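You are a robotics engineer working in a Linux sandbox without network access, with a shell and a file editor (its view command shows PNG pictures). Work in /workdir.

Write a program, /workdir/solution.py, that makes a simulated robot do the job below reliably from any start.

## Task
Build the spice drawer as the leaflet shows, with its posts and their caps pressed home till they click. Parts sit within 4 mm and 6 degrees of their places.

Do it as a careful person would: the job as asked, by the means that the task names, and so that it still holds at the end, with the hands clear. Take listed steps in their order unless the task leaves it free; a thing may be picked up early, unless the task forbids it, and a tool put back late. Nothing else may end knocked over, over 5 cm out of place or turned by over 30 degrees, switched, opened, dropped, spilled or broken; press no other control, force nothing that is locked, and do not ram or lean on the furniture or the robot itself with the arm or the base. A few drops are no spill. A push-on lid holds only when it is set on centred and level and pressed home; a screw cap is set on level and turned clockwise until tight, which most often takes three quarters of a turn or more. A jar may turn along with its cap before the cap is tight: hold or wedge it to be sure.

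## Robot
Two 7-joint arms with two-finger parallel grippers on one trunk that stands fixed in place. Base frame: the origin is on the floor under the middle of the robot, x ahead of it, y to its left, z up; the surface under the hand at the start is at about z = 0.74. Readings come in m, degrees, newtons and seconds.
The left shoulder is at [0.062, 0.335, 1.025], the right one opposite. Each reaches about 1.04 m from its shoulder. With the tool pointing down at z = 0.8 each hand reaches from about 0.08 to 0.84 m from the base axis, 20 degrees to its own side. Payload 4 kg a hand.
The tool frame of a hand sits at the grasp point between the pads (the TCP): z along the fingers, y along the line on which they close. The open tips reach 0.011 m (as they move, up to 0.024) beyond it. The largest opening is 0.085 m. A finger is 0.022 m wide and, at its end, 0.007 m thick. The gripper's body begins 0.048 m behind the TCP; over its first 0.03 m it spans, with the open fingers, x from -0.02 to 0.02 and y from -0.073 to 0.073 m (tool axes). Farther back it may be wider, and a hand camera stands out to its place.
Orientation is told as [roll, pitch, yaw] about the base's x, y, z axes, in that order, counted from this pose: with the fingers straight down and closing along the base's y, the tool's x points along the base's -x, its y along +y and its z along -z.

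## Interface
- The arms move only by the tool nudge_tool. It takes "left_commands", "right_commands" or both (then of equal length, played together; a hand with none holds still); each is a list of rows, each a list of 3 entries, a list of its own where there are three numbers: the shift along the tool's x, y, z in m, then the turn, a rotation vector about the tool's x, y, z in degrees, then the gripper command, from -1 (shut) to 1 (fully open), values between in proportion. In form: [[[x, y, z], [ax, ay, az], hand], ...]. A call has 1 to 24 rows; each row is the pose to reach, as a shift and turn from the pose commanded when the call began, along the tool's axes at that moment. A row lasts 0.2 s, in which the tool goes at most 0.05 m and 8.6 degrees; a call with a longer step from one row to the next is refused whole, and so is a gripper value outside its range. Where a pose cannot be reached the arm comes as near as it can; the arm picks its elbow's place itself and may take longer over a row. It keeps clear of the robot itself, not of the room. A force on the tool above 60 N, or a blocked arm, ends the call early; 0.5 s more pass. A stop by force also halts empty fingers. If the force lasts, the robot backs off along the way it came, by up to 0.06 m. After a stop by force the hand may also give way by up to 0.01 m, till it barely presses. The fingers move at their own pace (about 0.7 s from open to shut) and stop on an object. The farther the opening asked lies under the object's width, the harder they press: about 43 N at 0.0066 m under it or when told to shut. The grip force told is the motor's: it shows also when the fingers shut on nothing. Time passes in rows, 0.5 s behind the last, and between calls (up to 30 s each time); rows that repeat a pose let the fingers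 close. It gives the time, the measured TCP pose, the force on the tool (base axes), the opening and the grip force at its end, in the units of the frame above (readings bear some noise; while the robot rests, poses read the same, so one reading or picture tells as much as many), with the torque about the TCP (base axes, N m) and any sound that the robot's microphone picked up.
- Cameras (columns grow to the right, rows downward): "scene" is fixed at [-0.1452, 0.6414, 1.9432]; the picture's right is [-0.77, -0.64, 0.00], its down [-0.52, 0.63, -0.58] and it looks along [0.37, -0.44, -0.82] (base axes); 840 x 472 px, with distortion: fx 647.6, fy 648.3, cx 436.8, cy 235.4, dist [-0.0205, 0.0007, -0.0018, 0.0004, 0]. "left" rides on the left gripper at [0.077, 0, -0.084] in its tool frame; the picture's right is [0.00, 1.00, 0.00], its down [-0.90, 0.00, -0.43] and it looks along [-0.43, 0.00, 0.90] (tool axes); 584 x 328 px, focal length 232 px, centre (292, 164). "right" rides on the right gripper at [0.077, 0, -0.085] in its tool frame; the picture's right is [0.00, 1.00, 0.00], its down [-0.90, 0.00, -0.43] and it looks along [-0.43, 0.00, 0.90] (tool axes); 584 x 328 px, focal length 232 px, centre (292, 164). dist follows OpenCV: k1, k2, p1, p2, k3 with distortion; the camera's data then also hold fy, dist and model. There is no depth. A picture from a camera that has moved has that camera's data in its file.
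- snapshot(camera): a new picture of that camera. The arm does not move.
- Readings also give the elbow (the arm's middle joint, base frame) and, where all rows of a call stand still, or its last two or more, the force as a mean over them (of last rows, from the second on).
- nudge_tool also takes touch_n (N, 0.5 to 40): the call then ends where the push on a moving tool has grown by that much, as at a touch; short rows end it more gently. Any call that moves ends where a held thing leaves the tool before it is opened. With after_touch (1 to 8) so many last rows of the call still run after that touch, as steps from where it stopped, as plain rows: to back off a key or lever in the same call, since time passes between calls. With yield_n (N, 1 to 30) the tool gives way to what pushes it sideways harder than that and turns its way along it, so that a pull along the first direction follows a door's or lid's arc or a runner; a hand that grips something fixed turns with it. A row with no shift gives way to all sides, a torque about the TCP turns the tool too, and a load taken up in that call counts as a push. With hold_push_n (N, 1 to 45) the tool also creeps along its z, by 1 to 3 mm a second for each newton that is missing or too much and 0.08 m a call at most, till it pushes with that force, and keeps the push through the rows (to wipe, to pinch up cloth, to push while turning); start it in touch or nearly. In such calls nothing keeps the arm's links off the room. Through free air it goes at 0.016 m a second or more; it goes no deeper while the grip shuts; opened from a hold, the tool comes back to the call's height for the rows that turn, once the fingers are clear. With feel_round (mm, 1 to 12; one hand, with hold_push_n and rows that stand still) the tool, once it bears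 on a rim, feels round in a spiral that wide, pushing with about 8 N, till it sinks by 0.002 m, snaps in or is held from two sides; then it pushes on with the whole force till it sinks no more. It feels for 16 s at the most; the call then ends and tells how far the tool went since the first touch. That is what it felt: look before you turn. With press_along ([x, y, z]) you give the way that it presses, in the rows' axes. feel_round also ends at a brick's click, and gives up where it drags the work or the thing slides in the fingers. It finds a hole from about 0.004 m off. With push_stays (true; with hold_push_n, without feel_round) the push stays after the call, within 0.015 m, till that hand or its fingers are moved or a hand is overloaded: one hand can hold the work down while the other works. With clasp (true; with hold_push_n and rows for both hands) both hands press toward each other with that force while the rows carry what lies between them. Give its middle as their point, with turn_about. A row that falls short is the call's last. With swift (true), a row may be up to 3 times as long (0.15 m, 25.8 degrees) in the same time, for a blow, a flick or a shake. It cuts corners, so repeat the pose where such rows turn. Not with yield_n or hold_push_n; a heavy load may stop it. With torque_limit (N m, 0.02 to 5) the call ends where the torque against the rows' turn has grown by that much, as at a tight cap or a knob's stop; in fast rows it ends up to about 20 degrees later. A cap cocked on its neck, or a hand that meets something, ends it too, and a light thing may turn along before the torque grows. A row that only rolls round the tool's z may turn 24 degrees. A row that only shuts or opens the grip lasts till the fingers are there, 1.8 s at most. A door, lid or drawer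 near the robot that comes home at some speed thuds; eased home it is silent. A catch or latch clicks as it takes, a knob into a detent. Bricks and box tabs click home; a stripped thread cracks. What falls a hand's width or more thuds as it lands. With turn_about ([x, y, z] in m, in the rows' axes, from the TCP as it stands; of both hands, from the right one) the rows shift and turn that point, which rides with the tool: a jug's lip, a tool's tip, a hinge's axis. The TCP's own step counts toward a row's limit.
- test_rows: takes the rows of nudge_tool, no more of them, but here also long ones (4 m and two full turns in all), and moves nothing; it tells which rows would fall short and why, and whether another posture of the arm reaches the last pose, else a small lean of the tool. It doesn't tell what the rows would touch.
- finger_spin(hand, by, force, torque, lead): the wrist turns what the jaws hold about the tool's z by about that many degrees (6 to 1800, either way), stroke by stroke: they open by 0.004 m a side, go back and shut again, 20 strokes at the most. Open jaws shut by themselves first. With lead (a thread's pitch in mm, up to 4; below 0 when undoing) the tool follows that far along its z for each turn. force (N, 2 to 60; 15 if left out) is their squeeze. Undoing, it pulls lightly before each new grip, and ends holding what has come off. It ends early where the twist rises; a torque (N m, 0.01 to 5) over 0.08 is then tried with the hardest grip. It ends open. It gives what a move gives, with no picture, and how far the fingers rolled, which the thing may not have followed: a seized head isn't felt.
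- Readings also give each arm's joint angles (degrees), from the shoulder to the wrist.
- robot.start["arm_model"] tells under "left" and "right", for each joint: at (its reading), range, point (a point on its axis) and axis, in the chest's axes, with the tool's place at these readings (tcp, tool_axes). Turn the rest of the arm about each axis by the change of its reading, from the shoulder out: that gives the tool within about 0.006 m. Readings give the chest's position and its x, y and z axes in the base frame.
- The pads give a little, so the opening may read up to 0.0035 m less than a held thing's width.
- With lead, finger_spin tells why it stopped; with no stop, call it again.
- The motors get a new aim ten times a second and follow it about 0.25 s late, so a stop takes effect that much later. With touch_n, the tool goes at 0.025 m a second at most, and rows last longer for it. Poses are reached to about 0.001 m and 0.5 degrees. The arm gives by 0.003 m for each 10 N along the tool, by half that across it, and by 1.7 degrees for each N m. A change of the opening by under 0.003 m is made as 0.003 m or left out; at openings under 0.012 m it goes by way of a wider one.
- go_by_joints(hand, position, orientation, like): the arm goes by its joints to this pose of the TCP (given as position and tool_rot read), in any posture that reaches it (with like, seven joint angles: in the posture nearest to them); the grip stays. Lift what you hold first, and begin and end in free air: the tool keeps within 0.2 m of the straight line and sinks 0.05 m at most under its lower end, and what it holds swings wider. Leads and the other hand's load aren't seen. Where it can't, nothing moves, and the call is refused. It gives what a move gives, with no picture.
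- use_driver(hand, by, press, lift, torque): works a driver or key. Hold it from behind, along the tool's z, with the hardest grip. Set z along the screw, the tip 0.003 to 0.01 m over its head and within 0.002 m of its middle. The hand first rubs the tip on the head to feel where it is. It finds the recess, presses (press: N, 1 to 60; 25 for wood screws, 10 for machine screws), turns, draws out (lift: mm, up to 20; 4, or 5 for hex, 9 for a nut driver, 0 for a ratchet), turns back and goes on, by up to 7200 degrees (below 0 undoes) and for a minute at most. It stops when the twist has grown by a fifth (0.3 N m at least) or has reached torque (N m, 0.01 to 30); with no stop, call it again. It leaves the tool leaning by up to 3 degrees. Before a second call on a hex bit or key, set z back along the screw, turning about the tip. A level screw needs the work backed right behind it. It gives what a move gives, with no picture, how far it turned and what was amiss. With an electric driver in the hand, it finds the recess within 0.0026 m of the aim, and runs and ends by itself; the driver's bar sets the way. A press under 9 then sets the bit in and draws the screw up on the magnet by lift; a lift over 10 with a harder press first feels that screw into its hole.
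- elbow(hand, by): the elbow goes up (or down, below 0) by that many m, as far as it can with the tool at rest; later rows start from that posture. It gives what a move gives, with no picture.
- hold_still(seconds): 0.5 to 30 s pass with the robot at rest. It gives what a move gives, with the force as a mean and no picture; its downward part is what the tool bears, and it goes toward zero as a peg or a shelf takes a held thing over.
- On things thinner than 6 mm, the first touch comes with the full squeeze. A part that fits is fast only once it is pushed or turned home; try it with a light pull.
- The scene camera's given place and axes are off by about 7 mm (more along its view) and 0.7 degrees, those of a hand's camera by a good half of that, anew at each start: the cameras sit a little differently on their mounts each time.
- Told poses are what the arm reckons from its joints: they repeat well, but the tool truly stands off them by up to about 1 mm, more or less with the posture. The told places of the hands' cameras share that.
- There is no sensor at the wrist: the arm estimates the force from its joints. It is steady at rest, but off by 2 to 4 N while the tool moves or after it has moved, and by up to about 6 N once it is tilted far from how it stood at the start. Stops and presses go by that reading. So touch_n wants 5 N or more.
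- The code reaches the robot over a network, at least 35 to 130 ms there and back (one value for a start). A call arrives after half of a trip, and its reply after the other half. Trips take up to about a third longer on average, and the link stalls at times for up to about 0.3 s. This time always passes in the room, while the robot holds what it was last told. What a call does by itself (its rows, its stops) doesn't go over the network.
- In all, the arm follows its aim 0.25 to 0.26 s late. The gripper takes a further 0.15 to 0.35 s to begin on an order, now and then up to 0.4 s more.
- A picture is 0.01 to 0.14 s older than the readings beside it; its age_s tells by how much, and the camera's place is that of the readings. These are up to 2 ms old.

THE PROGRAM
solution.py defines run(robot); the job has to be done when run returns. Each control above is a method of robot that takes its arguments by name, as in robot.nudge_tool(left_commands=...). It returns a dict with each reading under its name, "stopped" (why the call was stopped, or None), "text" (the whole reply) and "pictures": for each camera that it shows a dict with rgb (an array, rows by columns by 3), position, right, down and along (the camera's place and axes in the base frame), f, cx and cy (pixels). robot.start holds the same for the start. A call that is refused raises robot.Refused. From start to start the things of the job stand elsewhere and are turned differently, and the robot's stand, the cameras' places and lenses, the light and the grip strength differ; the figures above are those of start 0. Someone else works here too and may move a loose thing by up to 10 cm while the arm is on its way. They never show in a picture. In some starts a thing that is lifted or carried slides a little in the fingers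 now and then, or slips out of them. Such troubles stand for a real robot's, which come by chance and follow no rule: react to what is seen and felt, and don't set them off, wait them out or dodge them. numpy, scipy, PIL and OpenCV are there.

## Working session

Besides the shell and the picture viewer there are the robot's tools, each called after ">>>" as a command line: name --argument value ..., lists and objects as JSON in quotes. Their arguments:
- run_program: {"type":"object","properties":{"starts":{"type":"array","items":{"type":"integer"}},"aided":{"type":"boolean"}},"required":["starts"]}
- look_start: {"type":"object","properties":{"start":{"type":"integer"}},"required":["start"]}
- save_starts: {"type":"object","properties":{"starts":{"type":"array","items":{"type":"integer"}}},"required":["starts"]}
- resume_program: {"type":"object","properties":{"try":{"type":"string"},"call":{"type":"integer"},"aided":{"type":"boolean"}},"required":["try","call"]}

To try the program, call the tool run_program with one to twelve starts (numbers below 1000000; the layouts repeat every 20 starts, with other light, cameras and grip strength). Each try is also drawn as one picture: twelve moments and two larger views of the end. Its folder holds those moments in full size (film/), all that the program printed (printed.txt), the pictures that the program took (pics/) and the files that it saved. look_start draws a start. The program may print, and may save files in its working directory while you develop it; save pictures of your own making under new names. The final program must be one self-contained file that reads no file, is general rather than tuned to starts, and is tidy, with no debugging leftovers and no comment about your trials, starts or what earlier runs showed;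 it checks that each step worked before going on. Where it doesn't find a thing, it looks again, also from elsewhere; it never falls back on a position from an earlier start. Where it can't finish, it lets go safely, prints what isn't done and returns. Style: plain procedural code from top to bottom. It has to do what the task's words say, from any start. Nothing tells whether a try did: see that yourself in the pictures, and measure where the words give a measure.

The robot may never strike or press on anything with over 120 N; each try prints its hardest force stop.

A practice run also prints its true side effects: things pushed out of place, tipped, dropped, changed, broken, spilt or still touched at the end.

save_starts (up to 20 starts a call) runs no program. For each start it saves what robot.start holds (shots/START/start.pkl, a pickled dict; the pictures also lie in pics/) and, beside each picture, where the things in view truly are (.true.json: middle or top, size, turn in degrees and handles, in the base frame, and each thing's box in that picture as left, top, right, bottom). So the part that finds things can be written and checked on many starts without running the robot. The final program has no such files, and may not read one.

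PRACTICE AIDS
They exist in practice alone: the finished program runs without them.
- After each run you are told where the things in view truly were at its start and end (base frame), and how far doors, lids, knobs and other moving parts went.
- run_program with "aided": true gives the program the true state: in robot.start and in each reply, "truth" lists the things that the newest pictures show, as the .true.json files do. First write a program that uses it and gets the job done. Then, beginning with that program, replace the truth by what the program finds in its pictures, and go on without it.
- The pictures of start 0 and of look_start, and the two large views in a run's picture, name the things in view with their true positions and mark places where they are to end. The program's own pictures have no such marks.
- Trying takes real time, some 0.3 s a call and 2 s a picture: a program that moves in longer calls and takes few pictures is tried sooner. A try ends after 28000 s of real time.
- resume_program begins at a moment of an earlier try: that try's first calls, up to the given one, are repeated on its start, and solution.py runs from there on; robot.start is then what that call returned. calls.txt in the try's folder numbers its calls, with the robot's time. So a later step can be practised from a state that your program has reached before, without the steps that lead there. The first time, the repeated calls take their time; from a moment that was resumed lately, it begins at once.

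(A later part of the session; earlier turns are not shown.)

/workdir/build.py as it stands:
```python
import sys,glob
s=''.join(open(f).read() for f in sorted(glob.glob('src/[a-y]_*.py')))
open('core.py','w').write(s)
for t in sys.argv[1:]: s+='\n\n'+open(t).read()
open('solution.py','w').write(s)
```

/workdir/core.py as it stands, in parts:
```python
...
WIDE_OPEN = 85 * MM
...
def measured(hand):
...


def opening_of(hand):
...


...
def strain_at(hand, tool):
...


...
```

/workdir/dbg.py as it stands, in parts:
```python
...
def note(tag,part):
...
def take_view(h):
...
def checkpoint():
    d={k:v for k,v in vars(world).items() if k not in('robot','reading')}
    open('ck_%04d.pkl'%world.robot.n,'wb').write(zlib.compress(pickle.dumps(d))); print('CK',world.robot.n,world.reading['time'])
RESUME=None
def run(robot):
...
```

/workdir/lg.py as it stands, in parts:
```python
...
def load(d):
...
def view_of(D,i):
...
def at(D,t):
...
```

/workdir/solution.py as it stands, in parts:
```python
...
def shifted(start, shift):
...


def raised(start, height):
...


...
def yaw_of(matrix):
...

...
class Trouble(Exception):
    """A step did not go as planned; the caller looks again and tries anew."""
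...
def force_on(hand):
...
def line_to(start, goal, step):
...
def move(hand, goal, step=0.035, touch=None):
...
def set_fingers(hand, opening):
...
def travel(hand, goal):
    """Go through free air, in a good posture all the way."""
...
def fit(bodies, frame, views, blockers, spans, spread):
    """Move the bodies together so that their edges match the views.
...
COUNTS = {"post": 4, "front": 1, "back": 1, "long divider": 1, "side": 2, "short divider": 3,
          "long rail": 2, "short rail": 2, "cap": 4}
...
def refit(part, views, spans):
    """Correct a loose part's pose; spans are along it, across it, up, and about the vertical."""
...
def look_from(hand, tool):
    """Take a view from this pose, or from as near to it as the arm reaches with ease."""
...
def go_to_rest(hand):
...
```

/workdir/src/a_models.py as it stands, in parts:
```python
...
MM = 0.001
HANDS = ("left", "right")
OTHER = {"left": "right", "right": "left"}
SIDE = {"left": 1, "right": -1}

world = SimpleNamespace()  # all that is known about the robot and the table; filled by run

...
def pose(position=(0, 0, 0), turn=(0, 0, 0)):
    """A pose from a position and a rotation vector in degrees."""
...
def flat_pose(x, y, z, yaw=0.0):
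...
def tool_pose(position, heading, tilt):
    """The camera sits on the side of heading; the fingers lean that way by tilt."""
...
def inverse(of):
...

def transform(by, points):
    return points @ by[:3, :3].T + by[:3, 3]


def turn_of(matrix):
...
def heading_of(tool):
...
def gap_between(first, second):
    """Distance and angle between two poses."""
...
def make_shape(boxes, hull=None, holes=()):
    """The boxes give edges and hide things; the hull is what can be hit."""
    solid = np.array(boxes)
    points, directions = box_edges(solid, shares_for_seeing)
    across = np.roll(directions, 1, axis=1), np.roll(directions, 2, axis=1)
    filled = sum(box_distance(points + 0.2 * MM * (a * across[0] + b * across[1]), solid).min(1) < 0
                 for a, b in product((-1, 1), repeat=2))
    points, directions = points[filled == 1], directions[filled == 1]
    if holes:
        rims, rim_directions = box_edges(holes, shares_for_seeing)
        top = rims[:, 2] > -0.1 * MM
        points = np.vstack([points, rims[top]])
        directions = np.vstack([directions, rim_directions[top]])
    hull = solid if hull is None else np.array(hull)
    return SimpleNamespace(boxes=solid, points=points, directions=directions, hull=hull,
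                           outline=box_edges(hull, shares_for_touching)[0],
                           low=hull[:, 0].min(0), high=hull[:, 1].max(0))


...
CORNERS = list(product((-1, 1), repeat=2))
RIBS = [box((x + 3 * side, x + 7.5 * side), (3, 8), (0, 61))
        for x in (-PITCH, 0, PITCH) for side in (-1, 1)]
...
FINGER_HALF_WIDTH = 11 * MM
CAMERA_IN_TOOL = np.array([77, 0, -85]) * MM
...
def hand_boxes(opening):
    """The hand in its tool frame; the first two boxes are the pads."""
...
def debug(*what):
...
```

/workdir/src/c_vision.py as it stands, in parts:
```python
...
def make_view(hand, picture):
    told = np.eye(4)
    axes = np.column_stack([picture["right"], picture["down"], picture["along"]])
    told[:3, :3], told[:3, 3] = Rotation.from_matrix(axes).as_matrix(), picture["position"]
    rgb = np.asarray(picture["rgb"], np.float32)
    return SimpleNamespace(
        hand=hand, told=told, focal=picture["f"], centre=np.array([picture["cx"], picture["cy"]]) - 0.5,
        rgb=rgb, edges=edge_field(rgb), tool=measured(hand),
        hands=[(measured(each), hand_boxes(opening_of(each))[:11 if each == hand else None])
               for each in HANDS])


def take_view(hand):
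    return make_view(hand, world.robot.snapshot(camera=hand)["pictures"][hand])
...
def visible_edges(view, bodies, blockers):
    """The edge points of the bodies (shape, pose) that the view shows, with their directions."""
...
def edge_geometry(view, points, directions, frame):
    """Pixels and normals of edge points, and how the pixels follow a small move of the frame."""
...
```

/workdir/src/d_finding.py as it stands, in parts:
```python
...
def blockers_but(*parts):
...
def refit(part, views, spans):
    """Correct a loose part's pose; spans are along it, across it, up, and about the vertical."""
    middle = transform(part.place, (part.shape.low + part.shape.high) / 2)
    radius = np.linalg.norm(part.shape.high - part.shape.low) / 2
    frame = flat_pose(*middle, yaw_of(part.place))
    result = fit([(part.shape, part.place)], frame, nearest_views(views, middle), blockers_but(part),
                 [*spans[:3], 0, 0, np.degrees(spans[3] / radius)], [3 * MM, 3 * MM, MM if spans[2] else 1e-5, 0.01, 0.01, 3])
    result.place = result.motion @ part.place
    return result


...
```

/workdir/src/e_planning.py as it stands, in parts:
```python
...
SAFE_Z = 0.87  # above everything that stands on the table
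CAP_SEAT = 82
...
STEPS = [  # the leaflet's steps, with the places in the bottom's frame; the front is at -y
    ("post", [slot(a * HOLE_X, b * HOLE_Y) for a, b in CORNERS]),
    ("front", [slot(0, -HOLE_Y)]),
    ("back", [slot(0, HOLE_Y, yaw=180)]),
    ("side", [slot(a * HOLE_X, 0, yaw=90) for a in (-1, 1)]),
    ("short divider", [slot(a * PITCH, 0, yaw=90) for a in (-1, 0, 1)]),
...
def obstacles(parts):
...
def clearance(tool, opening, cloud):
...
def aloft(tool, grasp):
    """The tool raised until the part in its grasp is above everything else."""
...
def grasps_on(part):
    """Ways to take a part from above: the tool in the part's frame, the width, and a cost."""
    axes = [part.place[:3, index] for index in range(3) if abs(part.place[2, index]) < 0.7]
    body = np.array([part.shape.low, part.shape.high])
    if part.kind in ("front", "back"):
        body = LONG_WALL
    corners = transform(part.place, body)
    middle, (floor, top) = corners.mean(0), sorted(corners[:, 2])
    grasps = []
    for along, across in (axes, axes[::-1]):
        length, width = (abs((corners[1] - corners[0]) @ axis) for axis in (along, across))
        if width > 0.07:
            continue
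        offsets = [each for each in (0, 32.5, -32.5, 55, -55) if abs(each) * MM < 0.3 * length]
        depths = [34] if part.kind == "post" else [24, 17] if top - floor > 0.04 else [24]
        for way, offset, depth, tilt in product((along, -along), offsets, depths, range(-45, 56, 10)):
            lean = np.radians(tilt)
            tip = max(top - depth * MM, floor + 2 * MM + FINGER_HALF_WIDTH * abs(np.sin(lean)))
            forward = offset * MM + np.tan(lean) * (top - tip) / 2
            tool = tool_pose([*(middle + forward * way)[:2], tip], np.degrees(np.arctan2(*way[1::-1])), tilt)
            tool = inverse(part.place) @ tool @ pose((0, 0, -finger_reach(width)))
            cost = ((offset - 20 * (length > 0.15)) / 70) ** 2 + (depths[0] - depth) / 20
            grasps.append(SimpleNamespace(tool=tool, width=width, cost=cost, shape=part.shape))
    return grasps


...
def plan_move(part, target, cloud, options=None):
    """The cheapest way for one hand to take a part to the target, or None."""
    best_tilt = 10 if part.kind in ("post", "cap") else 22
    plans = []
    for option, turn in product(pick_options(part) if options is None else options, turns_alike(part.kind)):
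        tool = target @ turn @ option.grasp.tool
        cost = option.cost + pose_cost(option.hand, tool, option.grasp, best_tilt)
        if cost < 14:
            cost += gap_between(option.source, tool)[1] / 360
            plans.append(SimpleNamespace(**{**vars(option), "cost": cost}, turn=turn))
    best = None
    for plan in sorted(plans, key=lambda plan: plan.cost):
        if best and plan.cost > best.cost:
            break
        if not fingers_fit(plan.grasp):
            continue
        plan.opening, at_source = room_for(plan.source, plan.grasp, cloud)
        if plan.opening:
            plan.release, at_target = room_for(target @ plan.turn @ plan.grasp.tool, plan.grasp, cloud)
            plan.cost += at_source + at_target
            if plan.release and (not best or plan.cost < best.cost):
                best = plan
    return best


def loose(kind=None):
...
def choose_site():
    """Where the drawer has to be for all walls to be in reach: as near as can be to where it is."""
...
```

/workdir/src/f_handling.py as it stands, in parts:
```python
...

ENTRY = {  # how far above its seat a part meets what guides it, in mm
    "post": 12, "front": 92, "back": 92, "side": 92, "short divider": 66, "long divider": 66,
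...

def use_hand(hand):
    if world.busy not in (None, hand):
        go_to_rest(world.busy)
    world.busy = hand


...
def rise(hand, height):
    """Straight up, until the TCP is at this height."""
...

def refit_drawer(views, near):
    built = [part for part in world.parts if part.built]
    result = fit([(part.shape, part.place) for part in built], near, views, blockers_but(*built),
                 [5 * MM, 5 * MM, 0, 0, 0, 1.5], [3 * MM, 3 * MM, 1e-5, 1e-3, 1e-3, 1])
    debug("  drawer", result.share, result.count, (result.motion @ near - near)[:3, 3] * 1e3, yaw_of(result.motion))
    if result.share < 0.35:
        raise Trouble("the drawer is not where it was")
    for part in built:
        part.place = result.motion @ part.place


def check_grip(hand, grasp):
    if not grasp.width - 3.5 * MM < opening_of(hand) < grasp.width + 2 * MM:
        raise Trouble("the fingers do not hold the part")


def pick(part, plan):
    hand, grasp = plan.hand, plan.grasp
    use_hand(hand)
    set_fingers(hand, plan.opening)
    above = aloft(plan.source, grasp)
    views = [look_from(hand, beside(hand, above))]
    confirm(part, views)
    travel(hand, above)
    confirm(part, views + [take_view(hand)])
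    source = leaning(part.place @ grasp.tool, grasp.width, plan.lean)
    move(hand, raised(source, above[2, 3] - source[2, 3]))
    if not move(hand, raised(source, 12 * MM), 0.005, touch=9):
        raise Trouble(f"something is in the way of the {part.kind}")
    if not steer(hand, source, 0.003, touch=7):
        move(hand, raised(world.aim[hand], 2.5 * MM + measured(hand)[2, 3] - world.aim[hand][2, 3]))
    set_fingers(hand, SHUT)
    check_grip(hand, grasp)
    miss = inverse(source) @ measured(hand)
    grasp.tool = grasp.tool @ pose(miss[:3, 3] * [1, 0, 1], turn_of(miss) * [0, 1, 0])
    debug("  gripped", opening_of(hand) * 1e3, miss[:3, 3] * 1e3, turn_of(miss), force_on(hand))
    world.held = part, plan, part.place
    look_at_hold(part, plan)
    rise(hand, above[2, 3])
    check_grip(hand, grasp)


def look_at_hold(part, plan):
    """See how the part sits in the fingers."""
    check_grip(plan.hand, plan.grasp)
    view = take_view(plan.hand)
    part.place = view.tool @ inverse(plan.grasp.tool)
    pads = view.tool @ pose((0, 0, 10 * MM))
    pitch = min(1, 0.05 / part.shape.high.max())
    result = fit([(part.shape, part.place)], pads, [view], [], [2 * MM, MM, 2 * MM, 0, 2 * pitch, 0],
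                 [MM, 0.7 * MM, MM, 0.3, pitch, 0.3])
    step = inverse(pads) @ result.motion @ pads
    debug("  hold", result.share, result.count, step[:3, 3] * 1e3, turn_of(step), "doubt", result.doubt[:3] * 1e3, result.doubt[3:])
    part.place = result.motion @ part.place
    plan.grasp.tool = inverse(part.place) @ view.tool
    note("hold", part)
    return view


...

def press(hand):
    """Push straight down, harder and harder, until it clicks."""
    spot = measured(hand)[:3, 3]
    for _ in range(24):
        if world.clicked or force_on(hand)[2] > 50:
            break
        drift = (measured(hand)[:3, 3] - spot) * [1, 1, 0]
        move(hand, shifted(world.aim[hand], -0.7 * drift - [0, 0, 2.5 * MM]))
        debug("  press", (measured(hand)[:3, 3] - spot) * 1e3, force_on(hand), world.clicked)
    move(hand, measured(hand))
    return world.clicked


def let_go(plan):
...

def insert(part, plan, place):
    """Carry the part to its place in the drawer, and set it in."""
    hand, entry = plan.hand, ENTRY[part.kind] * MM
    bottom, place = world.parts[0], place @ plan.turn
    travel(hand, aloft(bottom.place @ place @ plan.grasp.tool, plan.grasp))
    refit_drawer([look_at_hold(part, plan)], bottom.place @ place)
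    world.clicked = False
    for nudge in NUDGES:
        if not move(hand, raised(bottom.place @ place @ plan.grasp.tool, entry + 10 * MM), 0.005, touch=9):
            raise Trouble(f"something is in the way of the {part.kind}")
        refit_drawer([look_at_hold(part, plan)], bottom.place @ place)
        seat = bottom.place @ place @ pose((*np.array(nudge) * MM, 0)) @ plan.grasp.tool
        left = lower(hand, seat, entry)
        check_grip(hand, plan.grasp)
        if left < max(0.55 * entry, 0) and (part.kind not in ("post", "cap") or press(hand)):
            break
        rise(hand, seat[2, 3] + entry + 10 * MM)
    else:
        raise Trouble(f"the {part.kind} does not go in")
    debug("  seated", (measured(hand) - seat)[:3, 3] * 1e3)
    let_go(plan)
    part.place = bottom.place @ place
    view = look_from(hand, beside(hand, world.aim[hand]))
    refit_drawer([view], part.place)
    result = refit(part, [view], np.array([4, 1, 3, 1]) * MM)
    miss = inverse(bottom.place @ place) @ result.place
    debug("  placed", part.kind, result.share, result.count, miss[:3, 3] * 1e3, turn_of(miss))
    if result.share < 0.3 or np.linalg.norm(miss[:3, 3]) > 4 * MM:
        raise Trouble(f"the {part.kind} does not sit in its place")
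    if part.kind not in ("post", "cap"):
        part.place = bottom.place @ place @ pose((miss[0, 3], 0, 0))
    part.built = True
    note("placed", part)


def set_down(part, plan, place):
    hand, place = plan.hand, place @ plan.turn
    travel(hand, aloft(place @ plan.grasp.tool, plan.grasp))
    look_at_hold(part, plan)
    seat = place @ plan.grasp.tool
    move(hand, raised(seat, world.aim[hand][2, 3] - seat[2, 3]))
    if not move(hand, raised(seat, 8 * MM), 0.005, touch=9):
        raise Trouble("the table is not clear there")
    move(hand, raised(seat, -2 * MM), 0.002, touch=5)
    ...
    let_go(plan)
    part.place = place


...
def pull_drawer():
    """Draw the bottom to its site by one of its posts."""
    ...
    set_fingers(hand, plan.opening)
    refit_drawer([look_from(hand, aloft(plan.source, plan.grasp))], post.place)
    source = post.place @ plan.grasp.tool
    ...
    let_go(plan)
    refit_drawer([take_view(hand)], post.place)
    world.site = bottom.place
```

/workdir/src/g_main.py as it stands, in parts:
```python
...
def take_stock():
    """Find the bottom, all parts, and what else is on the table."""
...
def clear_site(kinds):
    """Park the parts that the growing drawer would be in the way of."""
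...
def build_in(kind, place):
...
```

View /workdir/o.png

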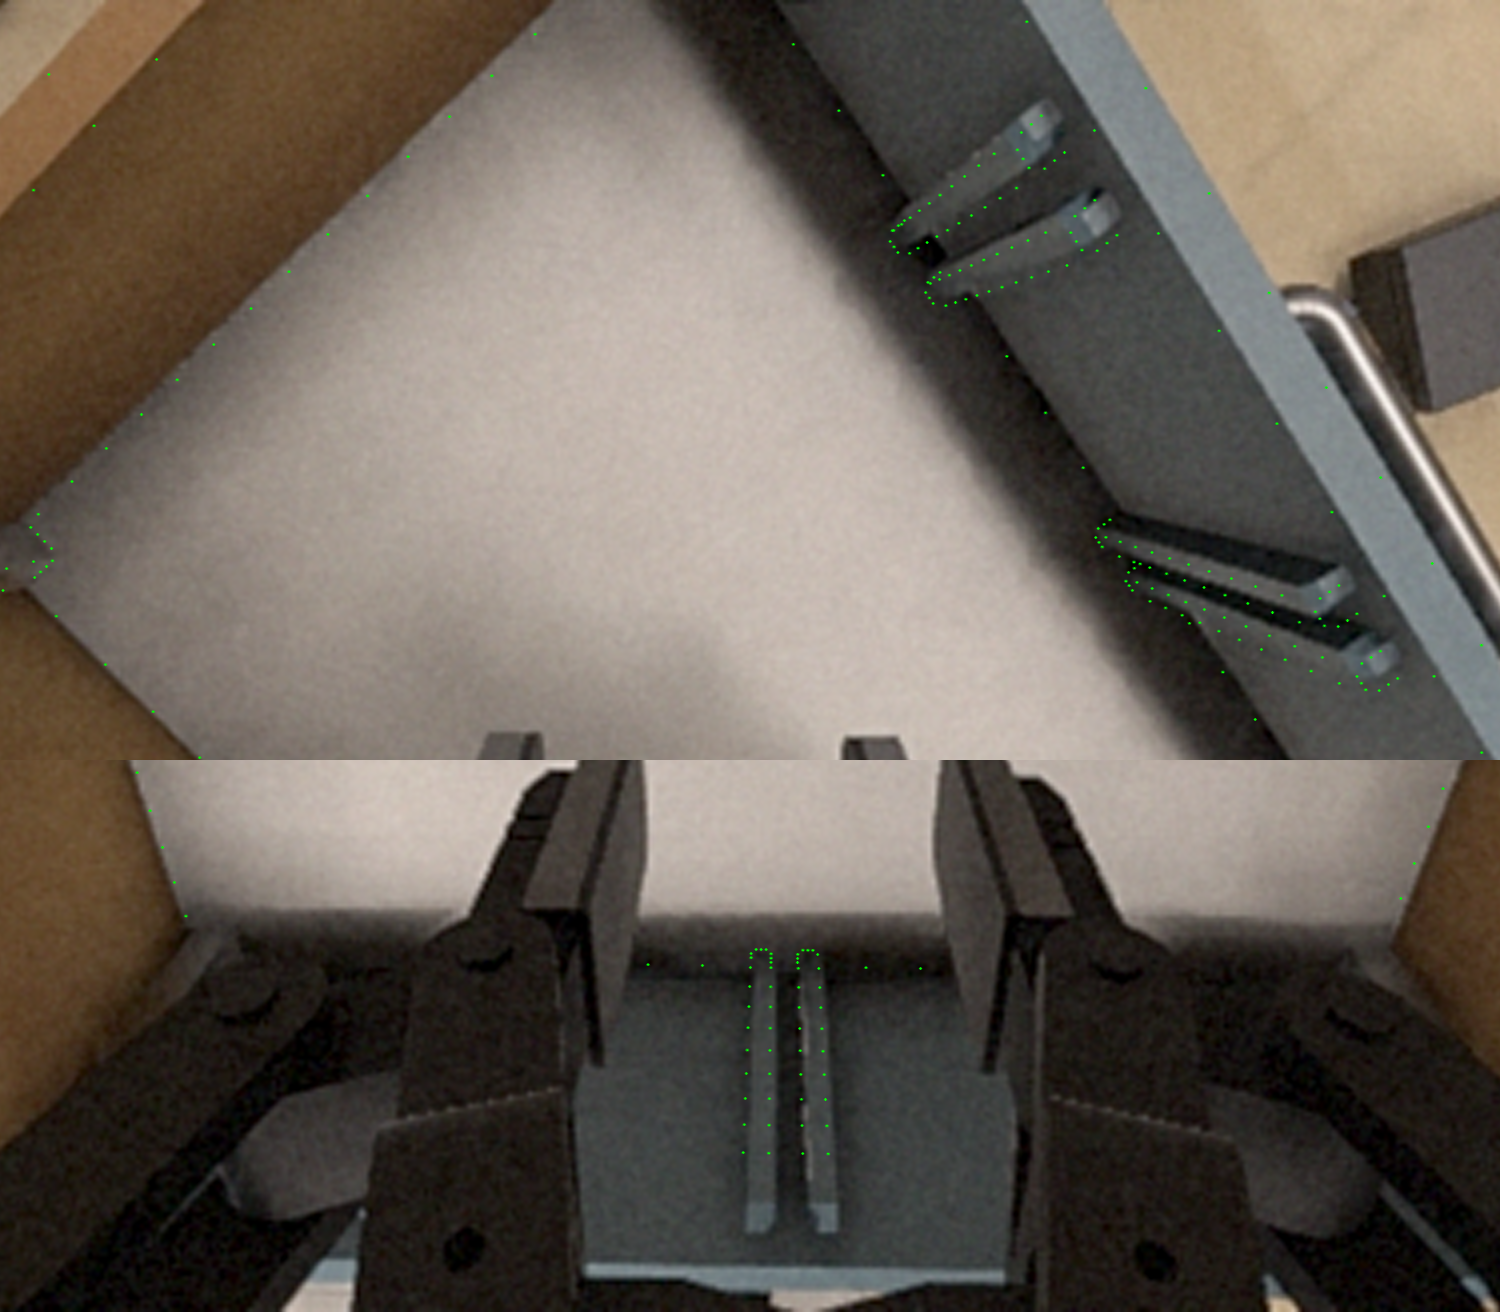

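```bash
cd /workdir; python3 - <<'EOF'
import re
def sub(f,a,b,cnt=1):
    s=open(f).read(); assert s.count(a)>=1,(f,a); open(f,'w').write(s.replace(a,b) if cnt==0 else s.replace(a,b,cnt))
sub('src/a_models.py','(3, 8), (0, 61))','(3, 8), (0, 58))')
sub('src/a_models.py','''def transform(by, points):''','''def middle_of(part):
    return transform(part.place, (part.shape.low + part.shape.high) / 2)


def transform(by, points):''')
sub('src/d_finding.py','    middle = transform(part.place, (part.shape.low + part.shape.high) / 2)\n','    middle = middle_of(part)\n')
sub('src/c_vision.py','''    return SimpleNamespace(
        hand=hand, told=told,''','''    world.last_view[hand] = SimpleNamespace(
        hand=hand, told=told,''')
sub('src/c_vision.py','''               for each in HANDS])

''','''               for each in HANDS])
    return world.last_view[hand]

''')
sub('src/a_models.py','world = SimpleNamespace()','world = SimpleNamespace(last_view={})')
sub('src/e_planning.py','''        depths = [34] if part.kind == "post" else [24, 17] if top - floor > 0.04 else [24]
''','''        depths = {"post": [36], "front": [21]}.get(part.kind, [32, 24, 17] if top - floor > 0.04 else [24])
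''')
sub('src/e_planning.py','''            tip = max(top - depth * MM, floor + 2 * MM + FINGER_HALF_WIDTH * abs(np.sin(lean)))
''','''            tip = max(top - depth * MM, floor + 2 * MM) + FINGER_HALF_WIDTH * abs(np.sin(lean))
''')
sub('src/e_planning.py','((offset - 20 * (length > 0.15)) / 70) ** 2','((offset - 5) / 60) ** 2')
sub('src/e_planning.py','best_tilt = 10 if part.kind in ("post", "cap") else 22','best_tilt = 10 if part.kind in ("post", "cap") else 15')
open('src/e_planning.py','a').write('''

def arm_points(hand, tool):
    """Points along the arm that holds its tool so."""
    shoulder, lengths = world.arms[hand]
    wrist = tool[:3, 3] - lengths[2] * tool[:3, 2]
    elbow = (shoulder + wrist) / 2 + [0, 0.1 * SIDE[hand], 0.25]
    return np.vstack([np.linspace(elbow, wrist, 6), np.linspace(wrist, tool[:3, 3], 6),
                      transform(tool, CAMERA_IN_TOOL)])


def blur_from(hand, tool, part, worker):
    """How vaguely the camera of this tool would show how the part sits in the worker's fingers."""
    last = world.last_view[hand]
    view = SimpleNamespace(**vars(last))
    view.told = tool @ inverse(last.tool) @ last.told
    view.hands = [(tool, hand_boxes(WIDE_OPEN)[:11]), (worker, hand_boxes(opening_of(OTHER[hand])))]
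    points, directions = visible_edges(view, [(part.shape, part.place)], blockers_but(part))
    if len(points) < 20:
        return np.inf
    _, normals, jacobian = edge_geometry(view, points, directions, worker)
    rows = np.einsum("ni,nij->nj", normals, jacobian)[:, [0, 2, 4]] * [1, 1, 1 / np.radians(part.shape.high.max())]
    return np.sqrt(len(part.shape.points) * np.trace(np.linalg.inv(rows.T @ rows + np.eye(3)))) / (5 * MM)


def watching_poses(hand, part, worker):
    """Where the free hand can watch the other one at work, best first."""
    middle, others, choices = middle_of(part), arm_points(OTHER[hand], worker), []
    for bearing, (out, up), lean, heading in product(
            range(0, 360, 30), ((0.21, 0.15), (0.28, 0.17), (0.26, 0.26)), (25, 50), range(0, 360, 45)):
        stand = flat_pose(*middle, bearing) @ pose((out, 0, up), (0, lean, 0))
        tool = stand @ tool_pose((0, 0, 0), heading, 10) @ pose(-CAMERA_IN_TOOL)
        if abs(turn_of(tool @ inverse(worker))[2]) > 999 or tool[2, 3] < SAFE_Z + 0.03:
            continue
        gap = np.linalg.norm(arm_points(hand, tool)[:, None] - others, axis=2).min()
        if gap > 0.16 and tool[0, 3] > 0.2 and (strain := strain_at(hand, tool)) < 1.5:
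            cost = blur_from(hand, tool, part, worker) + strain / 2 + gap_between(world.aim[hand], tool)[1] / 300
            choices.append((cost + max(0.2 - gap, 0) * 10, tool))
    cloud = obstacles(world.parts)
    choices = sorted((choice for choice in choices if choice[0] < 20), key=lambda choice: choice[0])
    debug("  watch", len(choices), [choice[0] for choice in choices[:3]])
    return [tool for _, tool in choices[:20] if clearance(tool, WIDE_OPEN, cloud) > 0.014][:3]
''')
sub('src/e_planning.py','abs(turn_of(tool @ inverse(worker))[2]) > 999 or ','')
EOF
python3 build.py; cat > t23.py <<'EOF'
from lg import *
D=load('runs/011_start60'); world.fixed=[]
view_of(D,5); view_of(D,25)
for t in (225.5,272.1,351.8,406.7,464.7,508.5,549.3,604.4,645.7,727.1,783.9):
    v=view_of(D,at(D,t)); k,h,g=v.e['held']; o=OTHER[h]
    part=min(loose(k),key=lambda p:np.linalg.norm(p.place[:3,3]-v.tool[:3,3])); part.place=v.tool@inverse(g)
    world.aim={x:measured(x) for x in HANDS}
    t0=time.time(); W=watching_poses(o,part,v.tool)
    print(k,h,part.place[:3,3],round(time.time()-t0,1),[(transform(w,CAMERA_IN_TOOL)-middle_of(part),round(heading_of(w)),round(strain_at(o,w),1),round(blur_from(o,w,part,v.tool),2)) for w in W[:2]])
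EOF
OMP_NUM_THREADS=1 OPENBLAS_NUM_THREADS=1 python3 t23.py | sed 's/np.float64//g;s/array//g'
```

```text
 225.5   watch 81 [1.77 2.21 2.26]
post right [ 0.57 -0.14  0.78] 0.7 [(([-0.24,  0.14,  0.17]), -120, (0.1), (1.61)), (([-0.14,  0.24,  0.17]), -150, (0.0), (2.04))]
 272.1   watch 70 [1.98 2.31 2.35]
post right [0.57 0.14 0.78] 0.6 [(([-0.24,  0.14,  0.17]), -120, (0.6), (1.6)), (([-0.14,  0.24,  0.17]), -150, (0.2), (2.06))]
 351.8   watch 60 [1.93 2.46 2.48]
post left [ 0.4  -0.14  0.78] 0.6 [(([ 0.24, -0.14,  0.17]), 60, (0.0), (1.74)), (([-0.14,  0.24,  0.17]), 30, (0.0), (2.18))]
 406.7   watch 56 [1.97 2.48 2.48]
post right [0.4  0.14 0.78] 0.5 [(([0.24, 0.14, 0.17]), -60, (0.0), (1.78)), (([-0.14, -0.24,  0.17]), -30, (0.0), (2.17))]
 464.7   watch 73 [1.19 1.67 1.97]
front left [0.4  0.   0.86] 0.5 [(([ 0.24, -0.14,  0.17]), 60, (0.0), (0.99)), (([ 0.21, -0.  ,  0.15]), 90, (0.4), (1.03))]
 508.5   watch 106 [1.14 1.17 1.18]
back left [0.57 0.   0.86] 0.6 [(([-0.24, -0.14,  0.17]), 120, (0.1), (0.97)), (([-0.24,  0.14,  0.17]), 60, (0.0), (0.98))]
 549.3   watch 106 [0.99 1.11 1.18]
side left [ 0.49 -0.14  0.86] 0.4 [(([-0.14, -0.24,  0.17]), 150, (0.2), (0.73)), (([ 0.14, -0.24,  0.17]), 30, (0.0), (0.82))]
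 604.4   watch 125 [1.05 1.15 1.25]
side right [0.49 0.14 0.86] 0.4 [(([0.14, 0.24, 0.17]), -30, (0.0), (0.76)), (([-0.14,  0.24,  0.17]), -150, (0.2), (0.89))]
 645.7   watch 144 [1.08 1.08 1.2 ]
short divider right [ 0.49 -0.06  0.83] 0.6 [(([0.14, 0.24, 0.17]), -30, (0.0), (0.79)), (([-0.14,  0.24,  0.17]), -150, (0.0), (0.91))]
 727.1   watch 131 [1.08 1.11 1.2 ]
short divider right [0.49 0.07 0.84] 0.5 [(([0.14, 0.24, 0.17]), -30, (0.0), (0.79)), (([-0.14,  0.24,  0.17]), -150, (0.1), (0.91))]
 783.9   watch 91 [1.23 1.29 1.33]
long divider left [0.49 0.   0.84] 0.5 [(([-0.24,  0.14,  0.17]), 108, (0.0), (1.16)), (([-0.28,  0.  ,  0.17]), 138, (0.0), (1.17))]
```

```bash
cd /workdir; python3 - <<'EOF'
import re
def sub(f,a,b,cnt=1):
    s=open(f).read(); assert s.count(a)>=1,(f,a); open(f,'w').write(s.replace(a,b) if cnt==0 else s.replace(a,b,cnt))
s=open('src/e_planning.py').read()
s=s[:s.index('def watching_poses')]+'''def arm_gap(hand, tool):
    """How far the arm would be from the other one."""
    others = arm_points(OTHER[hand], world.aim[OTHER[hand]])
    return np.linalg.norm(arm_points(hand, tool)[:, None] - others, axis=2).min()


def watching_poses(hand, part):
    """Where the free hand can watch the other one at work, best first."""
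    middle, worker, choices = middle_of(part), world.aim[OTHER[hand]], []
    for bearing, (out, up), lean, heading in product(
            range(0, 360, 30), ((0.21, 0.15), (0.28, 0.17), (0.26, 0.26)), (25, 50), range(0, 360, 45)):
        stand = flat_pose(*middle, bearing) @ pose((out, 0, up), (0, lean, 0))
        tool = stand @ tool_pose((0, 0, 0), heading, 10) @ pose(-CAMERA_IN_TOOL)
        if tool[2, 3] < SAFE_Z + 0.02 or tool[0, 3] < 0.2 or (gap := arm_gap(hand, tool)) < 0.16:
            continue
        if (strain := strain_at(hand, tool)) < 1.5:
            crossing = max((middle[1] - stand[1, 3]) * SIDE[hand], 0)
            choices.append((blur_from(hand, tool, part, worker) + strain / 2 + 5 * crossing + 10 * max(0.2 - gap, 0)
                            + gap_between(world.aim[hand], tool)[1] / 300, tool))
    cloud = obstacles(world.parts)
    for cost, tool in sorted(choices, key=lambda choice: choice[0])[:30]:
        way = line_to(world.aim[hand], tool, 0.05)
        if np.isfinite(cost) and clearance(tool, opening_of(hand), cloud) > 0.014 and all(
                arm_gap(hand, step) > 0.14 for step in way[len(way) // 3:]):
            debug("  watch", cost, tool[:3, 3])
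            yield tool
'''
open('src/e_planning.py','w').write(s)

s=open('src/f_handling.py').read()
a=s.index('ENTRY = {'); b=s.index('def use_hand')
s=s[:a]+'''GUIDES = {  # how far above its seat a part meets each thing that guides it, in mm
    "post": [12], "front": [92], "back": [92], "side": [92], "short divider": [66, 59],
    "long divider": [66, 58, 29], "long rail": [26], "short rail": [26], "cap": [92 - CAP_SEAT]}
NUDGES = [  # along and across the part in mm, and about the vertical in mm at its ends
    (0, 0, 0), (0, 0, 0), (0, 1.2, 0), (0, -1.2, 0), (1.5, 0, 0), (-1.5, 0, 0), (0, 0, 1.2), (0, 0, -1.2),
    (1.5, 2, 0), (-1.5, -2, 0), (1.5, -2, 0), (-1.5, 2, 0)]


'''+s[b:]
a=s.index('def refit_drawer'); b=s.index('def check_grip')
s=s[:a]+'''def fit_drawer(view, near, spread):
    built = [part for part in world.parts if part.built]
    result = fit([(part.shape, part.place) for part in built], near, [view], blockers_but(*built),
                 [5 * MM, 5 * MM, 0, 0, 0, 1.5], spread)
    debug("  drawer", view.hand, result.share, result.count, (result.motion @ near - near)[:3, 3] * 1e3, turn_of(result.motion))
    if result.share < 0.35:
        raise Trouble("the drawer is not where it was")
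    return result.motion


def move_drawer(motion):
    for part in world.parts:
        if part.built:
            part.place = motion @ part.place


def refit_drawer(view, near):
    """Correct the drawer's pose to what this view shows."""
    move_drawer(fit_drawer(view, near, [3 * MM, 3 * MM, 1e-5, 1e-3, 1e-3, 1]))


def side_view(hand, near):
    """A view of the watching hand, with its camera's pose corrected to agree with the drawer."""
    view = take_view(hand)
    view.told = inverse(fit_drawer(view, near, [3 * MM, 3 * MM, MM, 0.1, 0.1, 1])) @ view.told
    return view


'''+s[b:]
s=s.replace('''    world.held = part, plan, part.place
    look_at_hold(part, plan)
    rise''','''    world.held = part, plan, part.place
    rise''')
a=s.index('def look_at_hold'); b=s.index('def press')
s=s[:a]+'''def fit_hold(part, plan, views, shift, turn):
    """Correct the part's pose in the fingers, searching so far."""
    tool = measured(plan.hand)
    pads, pitch = tool @ pose((0, 0, 5 * MM)), min(3, 0.15 / part.shape.high.max())
    result = fit([(part.shape, part.place)], pads, views, blockers_but(part), [shift, 0, shift, 0, turn, 0],
                 [2 * MM, 0.5 * MM, 2 * MM, 0.3, pitch, 0.2])
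    step = inverse(pads) @ result.motion @ pads
    debug("  hold", result.share, result.count, step[:3, 3] * 1e3, turn_of(step), "doubt", result.doubt[:3] * 1e3, result.doubt[3:])
    part.place = result.motion @ part.place
    plan.grasp.tool = inverse(part.place) @ tool
    return result.share


def look_at_hold(part, plan, near):
    """See with both cameras where the drawer is and how the part sits in the fingers."""
    check_grip(plan.hand, plan.grasp)
    part.place = measured(plan.hand) @ inverse(plan.grasp.tool)
    own = take_view(plan.hand)
    refit_drawer(own, near)
    side = side_view(OTHER[plan.hand], near)
    fit_hold(part, plan, [side], 10 * MM, 7)
    if fit_hold(part, plan, [own, side], 1.5 * MM, 0) < 0.35:
        raise Trouble(f"the {part.kind} has shifted in the fingers")
    note("hold", part)


def start_watching(hand, part):
    for tool in watching_poses(hand, part):
        try:
            return travel(hand, tool)
        except Trouble:
            go_to_rest(hand)
    raise Trouble("the free hand finds no place to look from")


def line_up(hand, goal):
    """Creep down the last millimetres to the goal, taking out the arm's sideways lag."""
    for height in (4 * MM, 2 * MM, 0):
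        lag = world.aim[hand] @ inverse(measured(hand))
        move(hand, shifted(lag @ goal, [0, 0, goal[2, 3] + height - (lag @ goal)[2, 3]]))
        debug("  line", (measured(hand) - goal)[:3, 3] * 1e3, turn_of(measured(hand) @ inverse(goal)))


def sink(hand, height, touch):
    """Straight down until the TCP is at this height or meets something. Tells how far off it ends."""
    for _ in range(2):
        move(hand, raised(world.aim[hand], height - measured(hand)[2, 3]), 0.003, touch)
        debug("  sunk", (measured(hand)[2, 3] - height) * 1e3, force_on(hand), world.reading[hand + "_moment"])
        if measured(hand)[2, 3] - height < 2.5 * MM:
            break
    return measured(hand)[2, 3] - height


def misfit(part, target):
    """How far the part's corners are from where they should be."""
    corners = np.array(list(product(*zip(part.shape.low, part.shape.high))))
    return np.linalg.norm(transform(part.place, corners) - transform(target, corners), axis=1).max()


def lower(part, plan, place, nudge):
    """Bring the part down its guides, looking behind each one. Tells whether it reached its seat."""
    hand, bottom, guides = plan.hand, world.parts[0], np.array(GUIDES[part.kind]) * MM
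    for _ in range(4):
        hover = raised(bottom.place @ place, guides[0] + 9 * MM)
        if not move(hand, hover @ plan.grasp.tool, 0.005, touch=9):
            raise Trouble(f"something is in the way of the {part.kind}")
        before = plan.grasp.tool
        look_at_hold(part, plan, bottom.place @ place)
        if misfit(part, raised(bottom.place @ place, guides[0] + 9 * MM)) < 3 * MM:
            break
    along, across, turn = np.array(nudge) * MM
    target = bottom.place @ place @ pose((along, across, 0), (0, 0, np.degrees(turn / max(part.shape.high[0], 0.05))))
    line_up(hand, raised(target, guides[0] + 2.5 * MM) @ plan.grasp.tool)
    for level in [*np.maximum(guides - 6.5 * MM, 3 * MM), 0]:
        touch = 8 if level > guides[0] - 10 * MM else 12
        left = sink(hand, (target @ plan.grasp.tool)[2, 3] + level - MM * (level == 0), touch)
        if part.kind in ("post", "cap"):
            return left < 2.5 * MM
        look_at_hold(part, plan, target)
        debug("  level", level * 1e3, left * 1e3, misfit(part, raised(target, level)) * 1e3)
        if misfit(part, raised(target, level)) > 3.5 * MM:
            return False
    return True


'''+s[b:]
a=s.index('def insert'); b=s.index('def set_down')
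s=s[:a]+'''def insert(part, plan, place):
    """Carry the part to its place in the drawer, and set it in."""
    hand, watcher = plan.hand, OTHER[plan.hand]
    bottom, place = world.parts[0], place @ plan.turn
    clear = (GUIDES[part.kind][0] + 9) * MM
    travel(hand, aloft(bottom.place @ place @ plan.grasp.tool, plan.grasp))
    check_grip(hand, plan.grasp)
    part.place = raised(bottom.place @ place, clear)
    start_watching(watcher, part)
    look_at_hold(part, plan, bottom.place @ place)
    world.clicked = False
    for nudge in NUDGES:
        if lower(part, plan, place, nudge) and (part.kind not in ("post", "cap") or press(hand)):
            break
        rise(hand, (bottom.place @ place @ plan.grasp.tool)[2, 3] + clear)
    else:
        raise Trouble(f"the {part.kind} does not go in")
    let_go(plan)
    part.place = bottom.place @ place
    own = take_view(hand)
    refit_drawer(own, part.place)
    part.place = bottom.place @ place
    result = refit(part, [own, side_view(watcher, part.place)], np.array([4, 1, 3, 1]) * MM)
    miss = inverse(part.place) @ result.place
    debug("  placed", part.kind, result.share, result.count, miss[:3, 3] * 1e3, turn_of(miss))
    if result.share < 0.3 or np.linalg.norm(miss[:3, 3]) > 4 * MM:
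        raise Trouble(f"the {part.kind} does not sit in its place")
    if part.kind not in ("post", "cap"):
        part.place = part.place @ pose((miss[0, 3], np.clip(miss[1, 3], -0.6 * MM, 0.6 * MM), 0))
    part.built = True
    note("placed", part)
    go_to_rest(watcher)


'''+s[b:]
s=s.replace('''    look_at_hold(part, plan)
    seat = place''','''    check_grip(hand, plan.grasp)
    seat = place''')
s=s.replace('refit_drawer([look_from(hand, aloft(plan.source, plan.grasp))], post.place)','refit_drawer(look_from(hand, aloft(plan.source, plan.grasp)), post.place)').replace('refit_drawer([take_view(hand)], post.place)','refit_drawer(take_view(hand), post.place)')
s=s.replace('        before = plan.grasp.tool\n','')
open('src/f_handling.py','w').write(s)

s=open('src/g_main.py').read()
s=s[:s.index('def job')]+'''def is_filled(kind, place):
    target = world.parts[0].place @ place
    return any(part.built and part.kind == kind and gap_between(part.place, target)[0] < 0.02 for part in world.parts)


def recover():
    hand = world.busy
    if world.held and opening_of(hand) > world.held[1].grasp.width - 3.5 * MM:
        raise RuntimeError("still holding")
    world.held = None
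    set_fingers(hand, 0.04)
    rise(hand, 0.97)
    go_to_rest(OTHER[hand])


def assemble():
    for kind, places in STEPS:
        if kind == "front" and gap_between(world.site, world.parts[0].place)[0] > 0.01:
            pull_drawer()
        for place in sorted(places, key=lambda place: -(world.site @ place)[0, 3]):
            for attempt in range(3):
                if is_filled(kind, place):
                    break
                checkpoint()
                try:
                    build_in(kind, place)
                except Trouble as trouble:
                    debug("TROUBLE", str(trouble))
                    recover()
            if not is_filled(kind, place):
                raise Trouble("stuck at " + kind)
    go_to_rest(world.busy)


def job():
    take_stock()
    world.site = choose_site()
    debug("site", (world.site - world.parts[0].place)[:3, 3], yaw_of(world.site))
    clear_site(list(COUNTS)[1:])
    assemble()
'''
open('src/g_main.py','w').write(s)
sub('dbg.py',"    d={k:v for k,v in vars(world).items() if k not in('robot','reading')}\n","    d={k:v for k,v in vars(world).items() if k not in('robot','reading')}\n    d['last_view']={h:SimpleNamespace(**{**vars(v),'rgb':np.zeros(v.rgb.shape,np.uint8),'edges':None}) for h,v in world.last_view.items()}\n")
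EOF
python3 build.py dbg.py; python3 -m pyflakes solution.py 2>&1 | head
```

```text
python3.13: No module named pyflakes
```

>>> run_program --starts '[60,61,62]' --aided true

```text
start 60: the program ran to its end; ended at 1439 s after 944 calls; force stops 0; side effects: none; picture: runs/013_start60/film.png
truly, at the start (base frame, m): drawer bottom middle [0.485, 0.0, 0.751], turned -90.0 degrees; drawer front middle [0.465, 0.218, 0.777], turned 0.0 degrees; drawer back middle [0.465, 0.278, 0.777], turned -180.0 degrees; drawer side middle [0.545, -0.215, 0.777], turned 0.0 degrees; long rail middle [0.43, 0.392, 0.747], turned 0.0 degrees; short rail middle [0.323, 0.017, 0.747], turned -99.0 degrees; drawer side middle [0.545, -0.26, 0.777], turned 0.0 degrees; long rail middle [0.444, 0.482, 0.747], turned 179.0 degrees; short rail middle [0.315, -0.273, 0.747], turned 82.0 degrees; short divider middle [0.545, -0.305, 0.773], turned 0.0 degrees; short divider middle [0.545, -0.35, 0.773], turned 0.0 degrees; short divider middle [0.545, -0.395, 0.773], turned 0.0 degrees; long divider middle [0.465, 0.33, 0.773], turned 0.0 degrees; corner post middle [0.405, -0.22, 0.796], turned -90.0 degrees; corner post middle [0.405, -0.28, 0.796], turned -90.0 degrees; corner post middle [0.405, -0.34, 0.796], turned -90.0 degrees
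truly, at the end (base frame, m): drawer bottom middle [0.485, 0.0, 0.751], turned -90.0 degrees; drawer front middle [0.392, 0.001, 0.792], turned -90.0 degrees; drawer back middle [0.569, 0.001, 0.792], turned 90.0 degrees; drawer side middle [0.485, 0.136, 0.792], turned 0.0 degrees; long rail middle [0.4, -0.001, 0.832], turned -90.0 degrees; short rail middle [0.486, -0.135, 0.832], turned -180.0 degrees; drawer side middle [0.486, -0.135, 0.792], turned 0.0 degrees; long rail middle [0.572, 0.0, 0.832], turned 90.0 degrees; short rail middle [0.484, 0.136, 0.832], turned 0.0 degrees; short divider middle [0.485, 0.066, 0.788], turned 0.0 degrees; short divider middle [0.485, -0.064, 0.788], turned 0.0 degrees; short divider middle [0.485, 0.001, 0.788], turned 0.0 degrees; long divider middle [0.486, 0.0, 0.788], turned -90.0 degrees; corner post middle [0.4, -0.136, 0.799], turned -90.0 degrees; corner post middle [0.399, 0.136, 0.799], turned -90.0 degrees; corner post middle [0.572, -0.135, 0.799], turned -90.0 degrees
DONE 21

start 61: the program ran to its end; ended at 1334 s after 995 calls; force stops 0; side effects: sd rail0 is still touched; picture: runs/013_start61/film.png
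truly, at the start (base frame, m): drawer bottom middle [0.553, 0.04, 0.751], turned -115.0 degrees; drawer front middle [0.474, 0.557, 0.773], turned -172.0 degrees; drawer back middle [0.515, 0.328, 0.777], turned -180.0 degrees; drawer side middle [0.595, -0.165, 0.777], turned 0.0 degrees; long rail middle [0.649, 0.434, 0.747], turned -174.0 degrees; short rail middle [0.341, 0.153, 0.747], turned -95.0 degrees; drawer side middle [0.595, -0.21, 0.777], turned 0.0 degrees; long rail middle [0.541, 0.484, 0.747], turned -3.0 degrees; short rail middle [0.372, -0.081, 0.747], turned -89.0 degrees; short divider middle [0.595, -0.255, 0.773], turned 0.0 degrees; short divider middle [0.595, -0.3, 0.773], turned 0.0 degrees; short divider middle [0.595, -0.345, 0.773], turned 0.0 degrees; long divider middle [0.515, 0.38, 0.773], turned 0.0 degrees; corner post middle [0.455, -0.17, 0.796], turned -90.0 degrees; corner post middle [0.455, -0.23, 0.796], turned -90.0 degrees; corner post middle [0.455, -0.29, 0.796], turned -90.0 degrees
truly, at the end (base frame, m): drawer bottom middle [0.553, 0.039, 0.751], turned -114.0 degrees; drawer front middle [0.468, 0.079, 0.792], turned -115.0 degrees; drawer back middle [0.63, 0.006, 0.792], turned 66.0 degrees; drawer side middle [0.497, -0.084, 0.792], turned -24.0 degrees; long rail middle [0.474, 0.073, 0.88], turned -114.0 degrees; short rail middle [0.341, 0.153, 0.747], turned -95.0 degrees; drawer side middle [0.609, 0.163, 0.792], turned -24.0 degrees; long rail middle [0.631, 0.004, 0.832], turned 66.0 degrees; short rail middle [0.372, -0.081, 0.747], turned -89.0 degrees; short divider middle [0.581, 0.099, 0.788], turned -25.0 degrees; short divider middle [0.527, -0.019, 0.788], turned -24.0 degrees; short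 divider middle [0.554, 0.04, 0.788], turned -24.0 degrees; long divider middle [0.555, 0.04, 0.788], turned 66.0 degrees; corner post middle [0.575, -0.12, 0.799], turned -115.0 degrees; corner post middle [0.688, 0.128, 0.799], turned -114.0 degrees; corner post middle [0.419, -0.049, 0.799], turned -115.0 degrees
FAILED RuntimeError('still holding') 14

start 62: the program ran to its end; ended at 1002 s after 762 calls; force stops 0; side effects: sd rail1 is still touched; picture: runs/013_start62/film.png
truly, at the start (base frame, m): drawer bottom middle [0.585, -0.046, 0.751], turned -86.0 degrees; drawer front middle [0.565, 0.168, 0.777], turned 0.0 degrees; drawer back middle [0.565, 0.228, 0.777], turned -180.0 degrees; drawer side middle [0.645, -0.265, 0.777], turned 0.0 degrees; long rail middle [0.633, 0.327, 0.747], turned -6.0 degrees; short rail middle [0.408, 0.08, 0.747], turned -92.0 degrees; drawer side middle [0.645, -0.31, 0.777], turned 0.0 degrees; long rail middle [0.619, 0.498, 0.747], turned -23.0 degrees; short rail middle [0.393, -0.188, 0.747], turned -102.0 degrees; short divider middle [0.645, -0.355, 0.773], turned 0.0 degrees; short divider middle [0.645, -0.4, 0.773], turned 0.0 degrees; short divider middle [0.645, -0.445, 0.773], turned 0.0 degrees; long divider middle [0.565, 0.28, 0.773], turned 0.0 degrees; corner post middle [0.505, -0.27, 0.796], turned -90.0 degrees; corner post middle [0.505, -0.33, 0.796], turned -90.0 degrees; corner post middle [0.505, -0.39, 0.796], turned -90.0 degrees
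truly, at the end (base frame, m): drawer bottom middle [0.585, -0.046, 0.751], turned -86.0 degrees; drawer front middle [0.491, -0.052, 0.792], turned -86.0 degrees; drawer back middle [0.669, -0.04, 0.792], turned 94.0 degrees; drawer side middle [0.593, -0.182, 0.792], turned 4.0 degrees; long rail middle [0.633, 0.327, 0.747], turned -6.0 degrees; short rail middle [0.408, 0.08, 0.747], turned -92.0 degrees; drawer side middle [0.576, 0.089, 0.792], turned 4.0 degrees; long rail middle [0.668, -0.043, 0.868], turned -87.0 degrees; short rail middle [0.393, -0.188, 0.747], turned -102.0 degrees; short divider middle [0.585, -0.046, 0.788], turned 4.0 degrees; short divider middle [0.581, 0.019, 0.788], turned 4.0 degrees; short divider middle [0.589, -0.111, 0.788], turned 4.0 degrees; long divider middle [0.585, -0.047, 0.788], turned -86.0 degrees; corner post middle [0.662, 0.095, 0.799], turned -86.0 degrees; corner post middle [0.68, -0.177, 0.799], turned -86.0 degrees; corner post middle [0.508, -0.188, 0.799], turned -86.0 degrees
FAILED RuntimeError('still holding') 13
```

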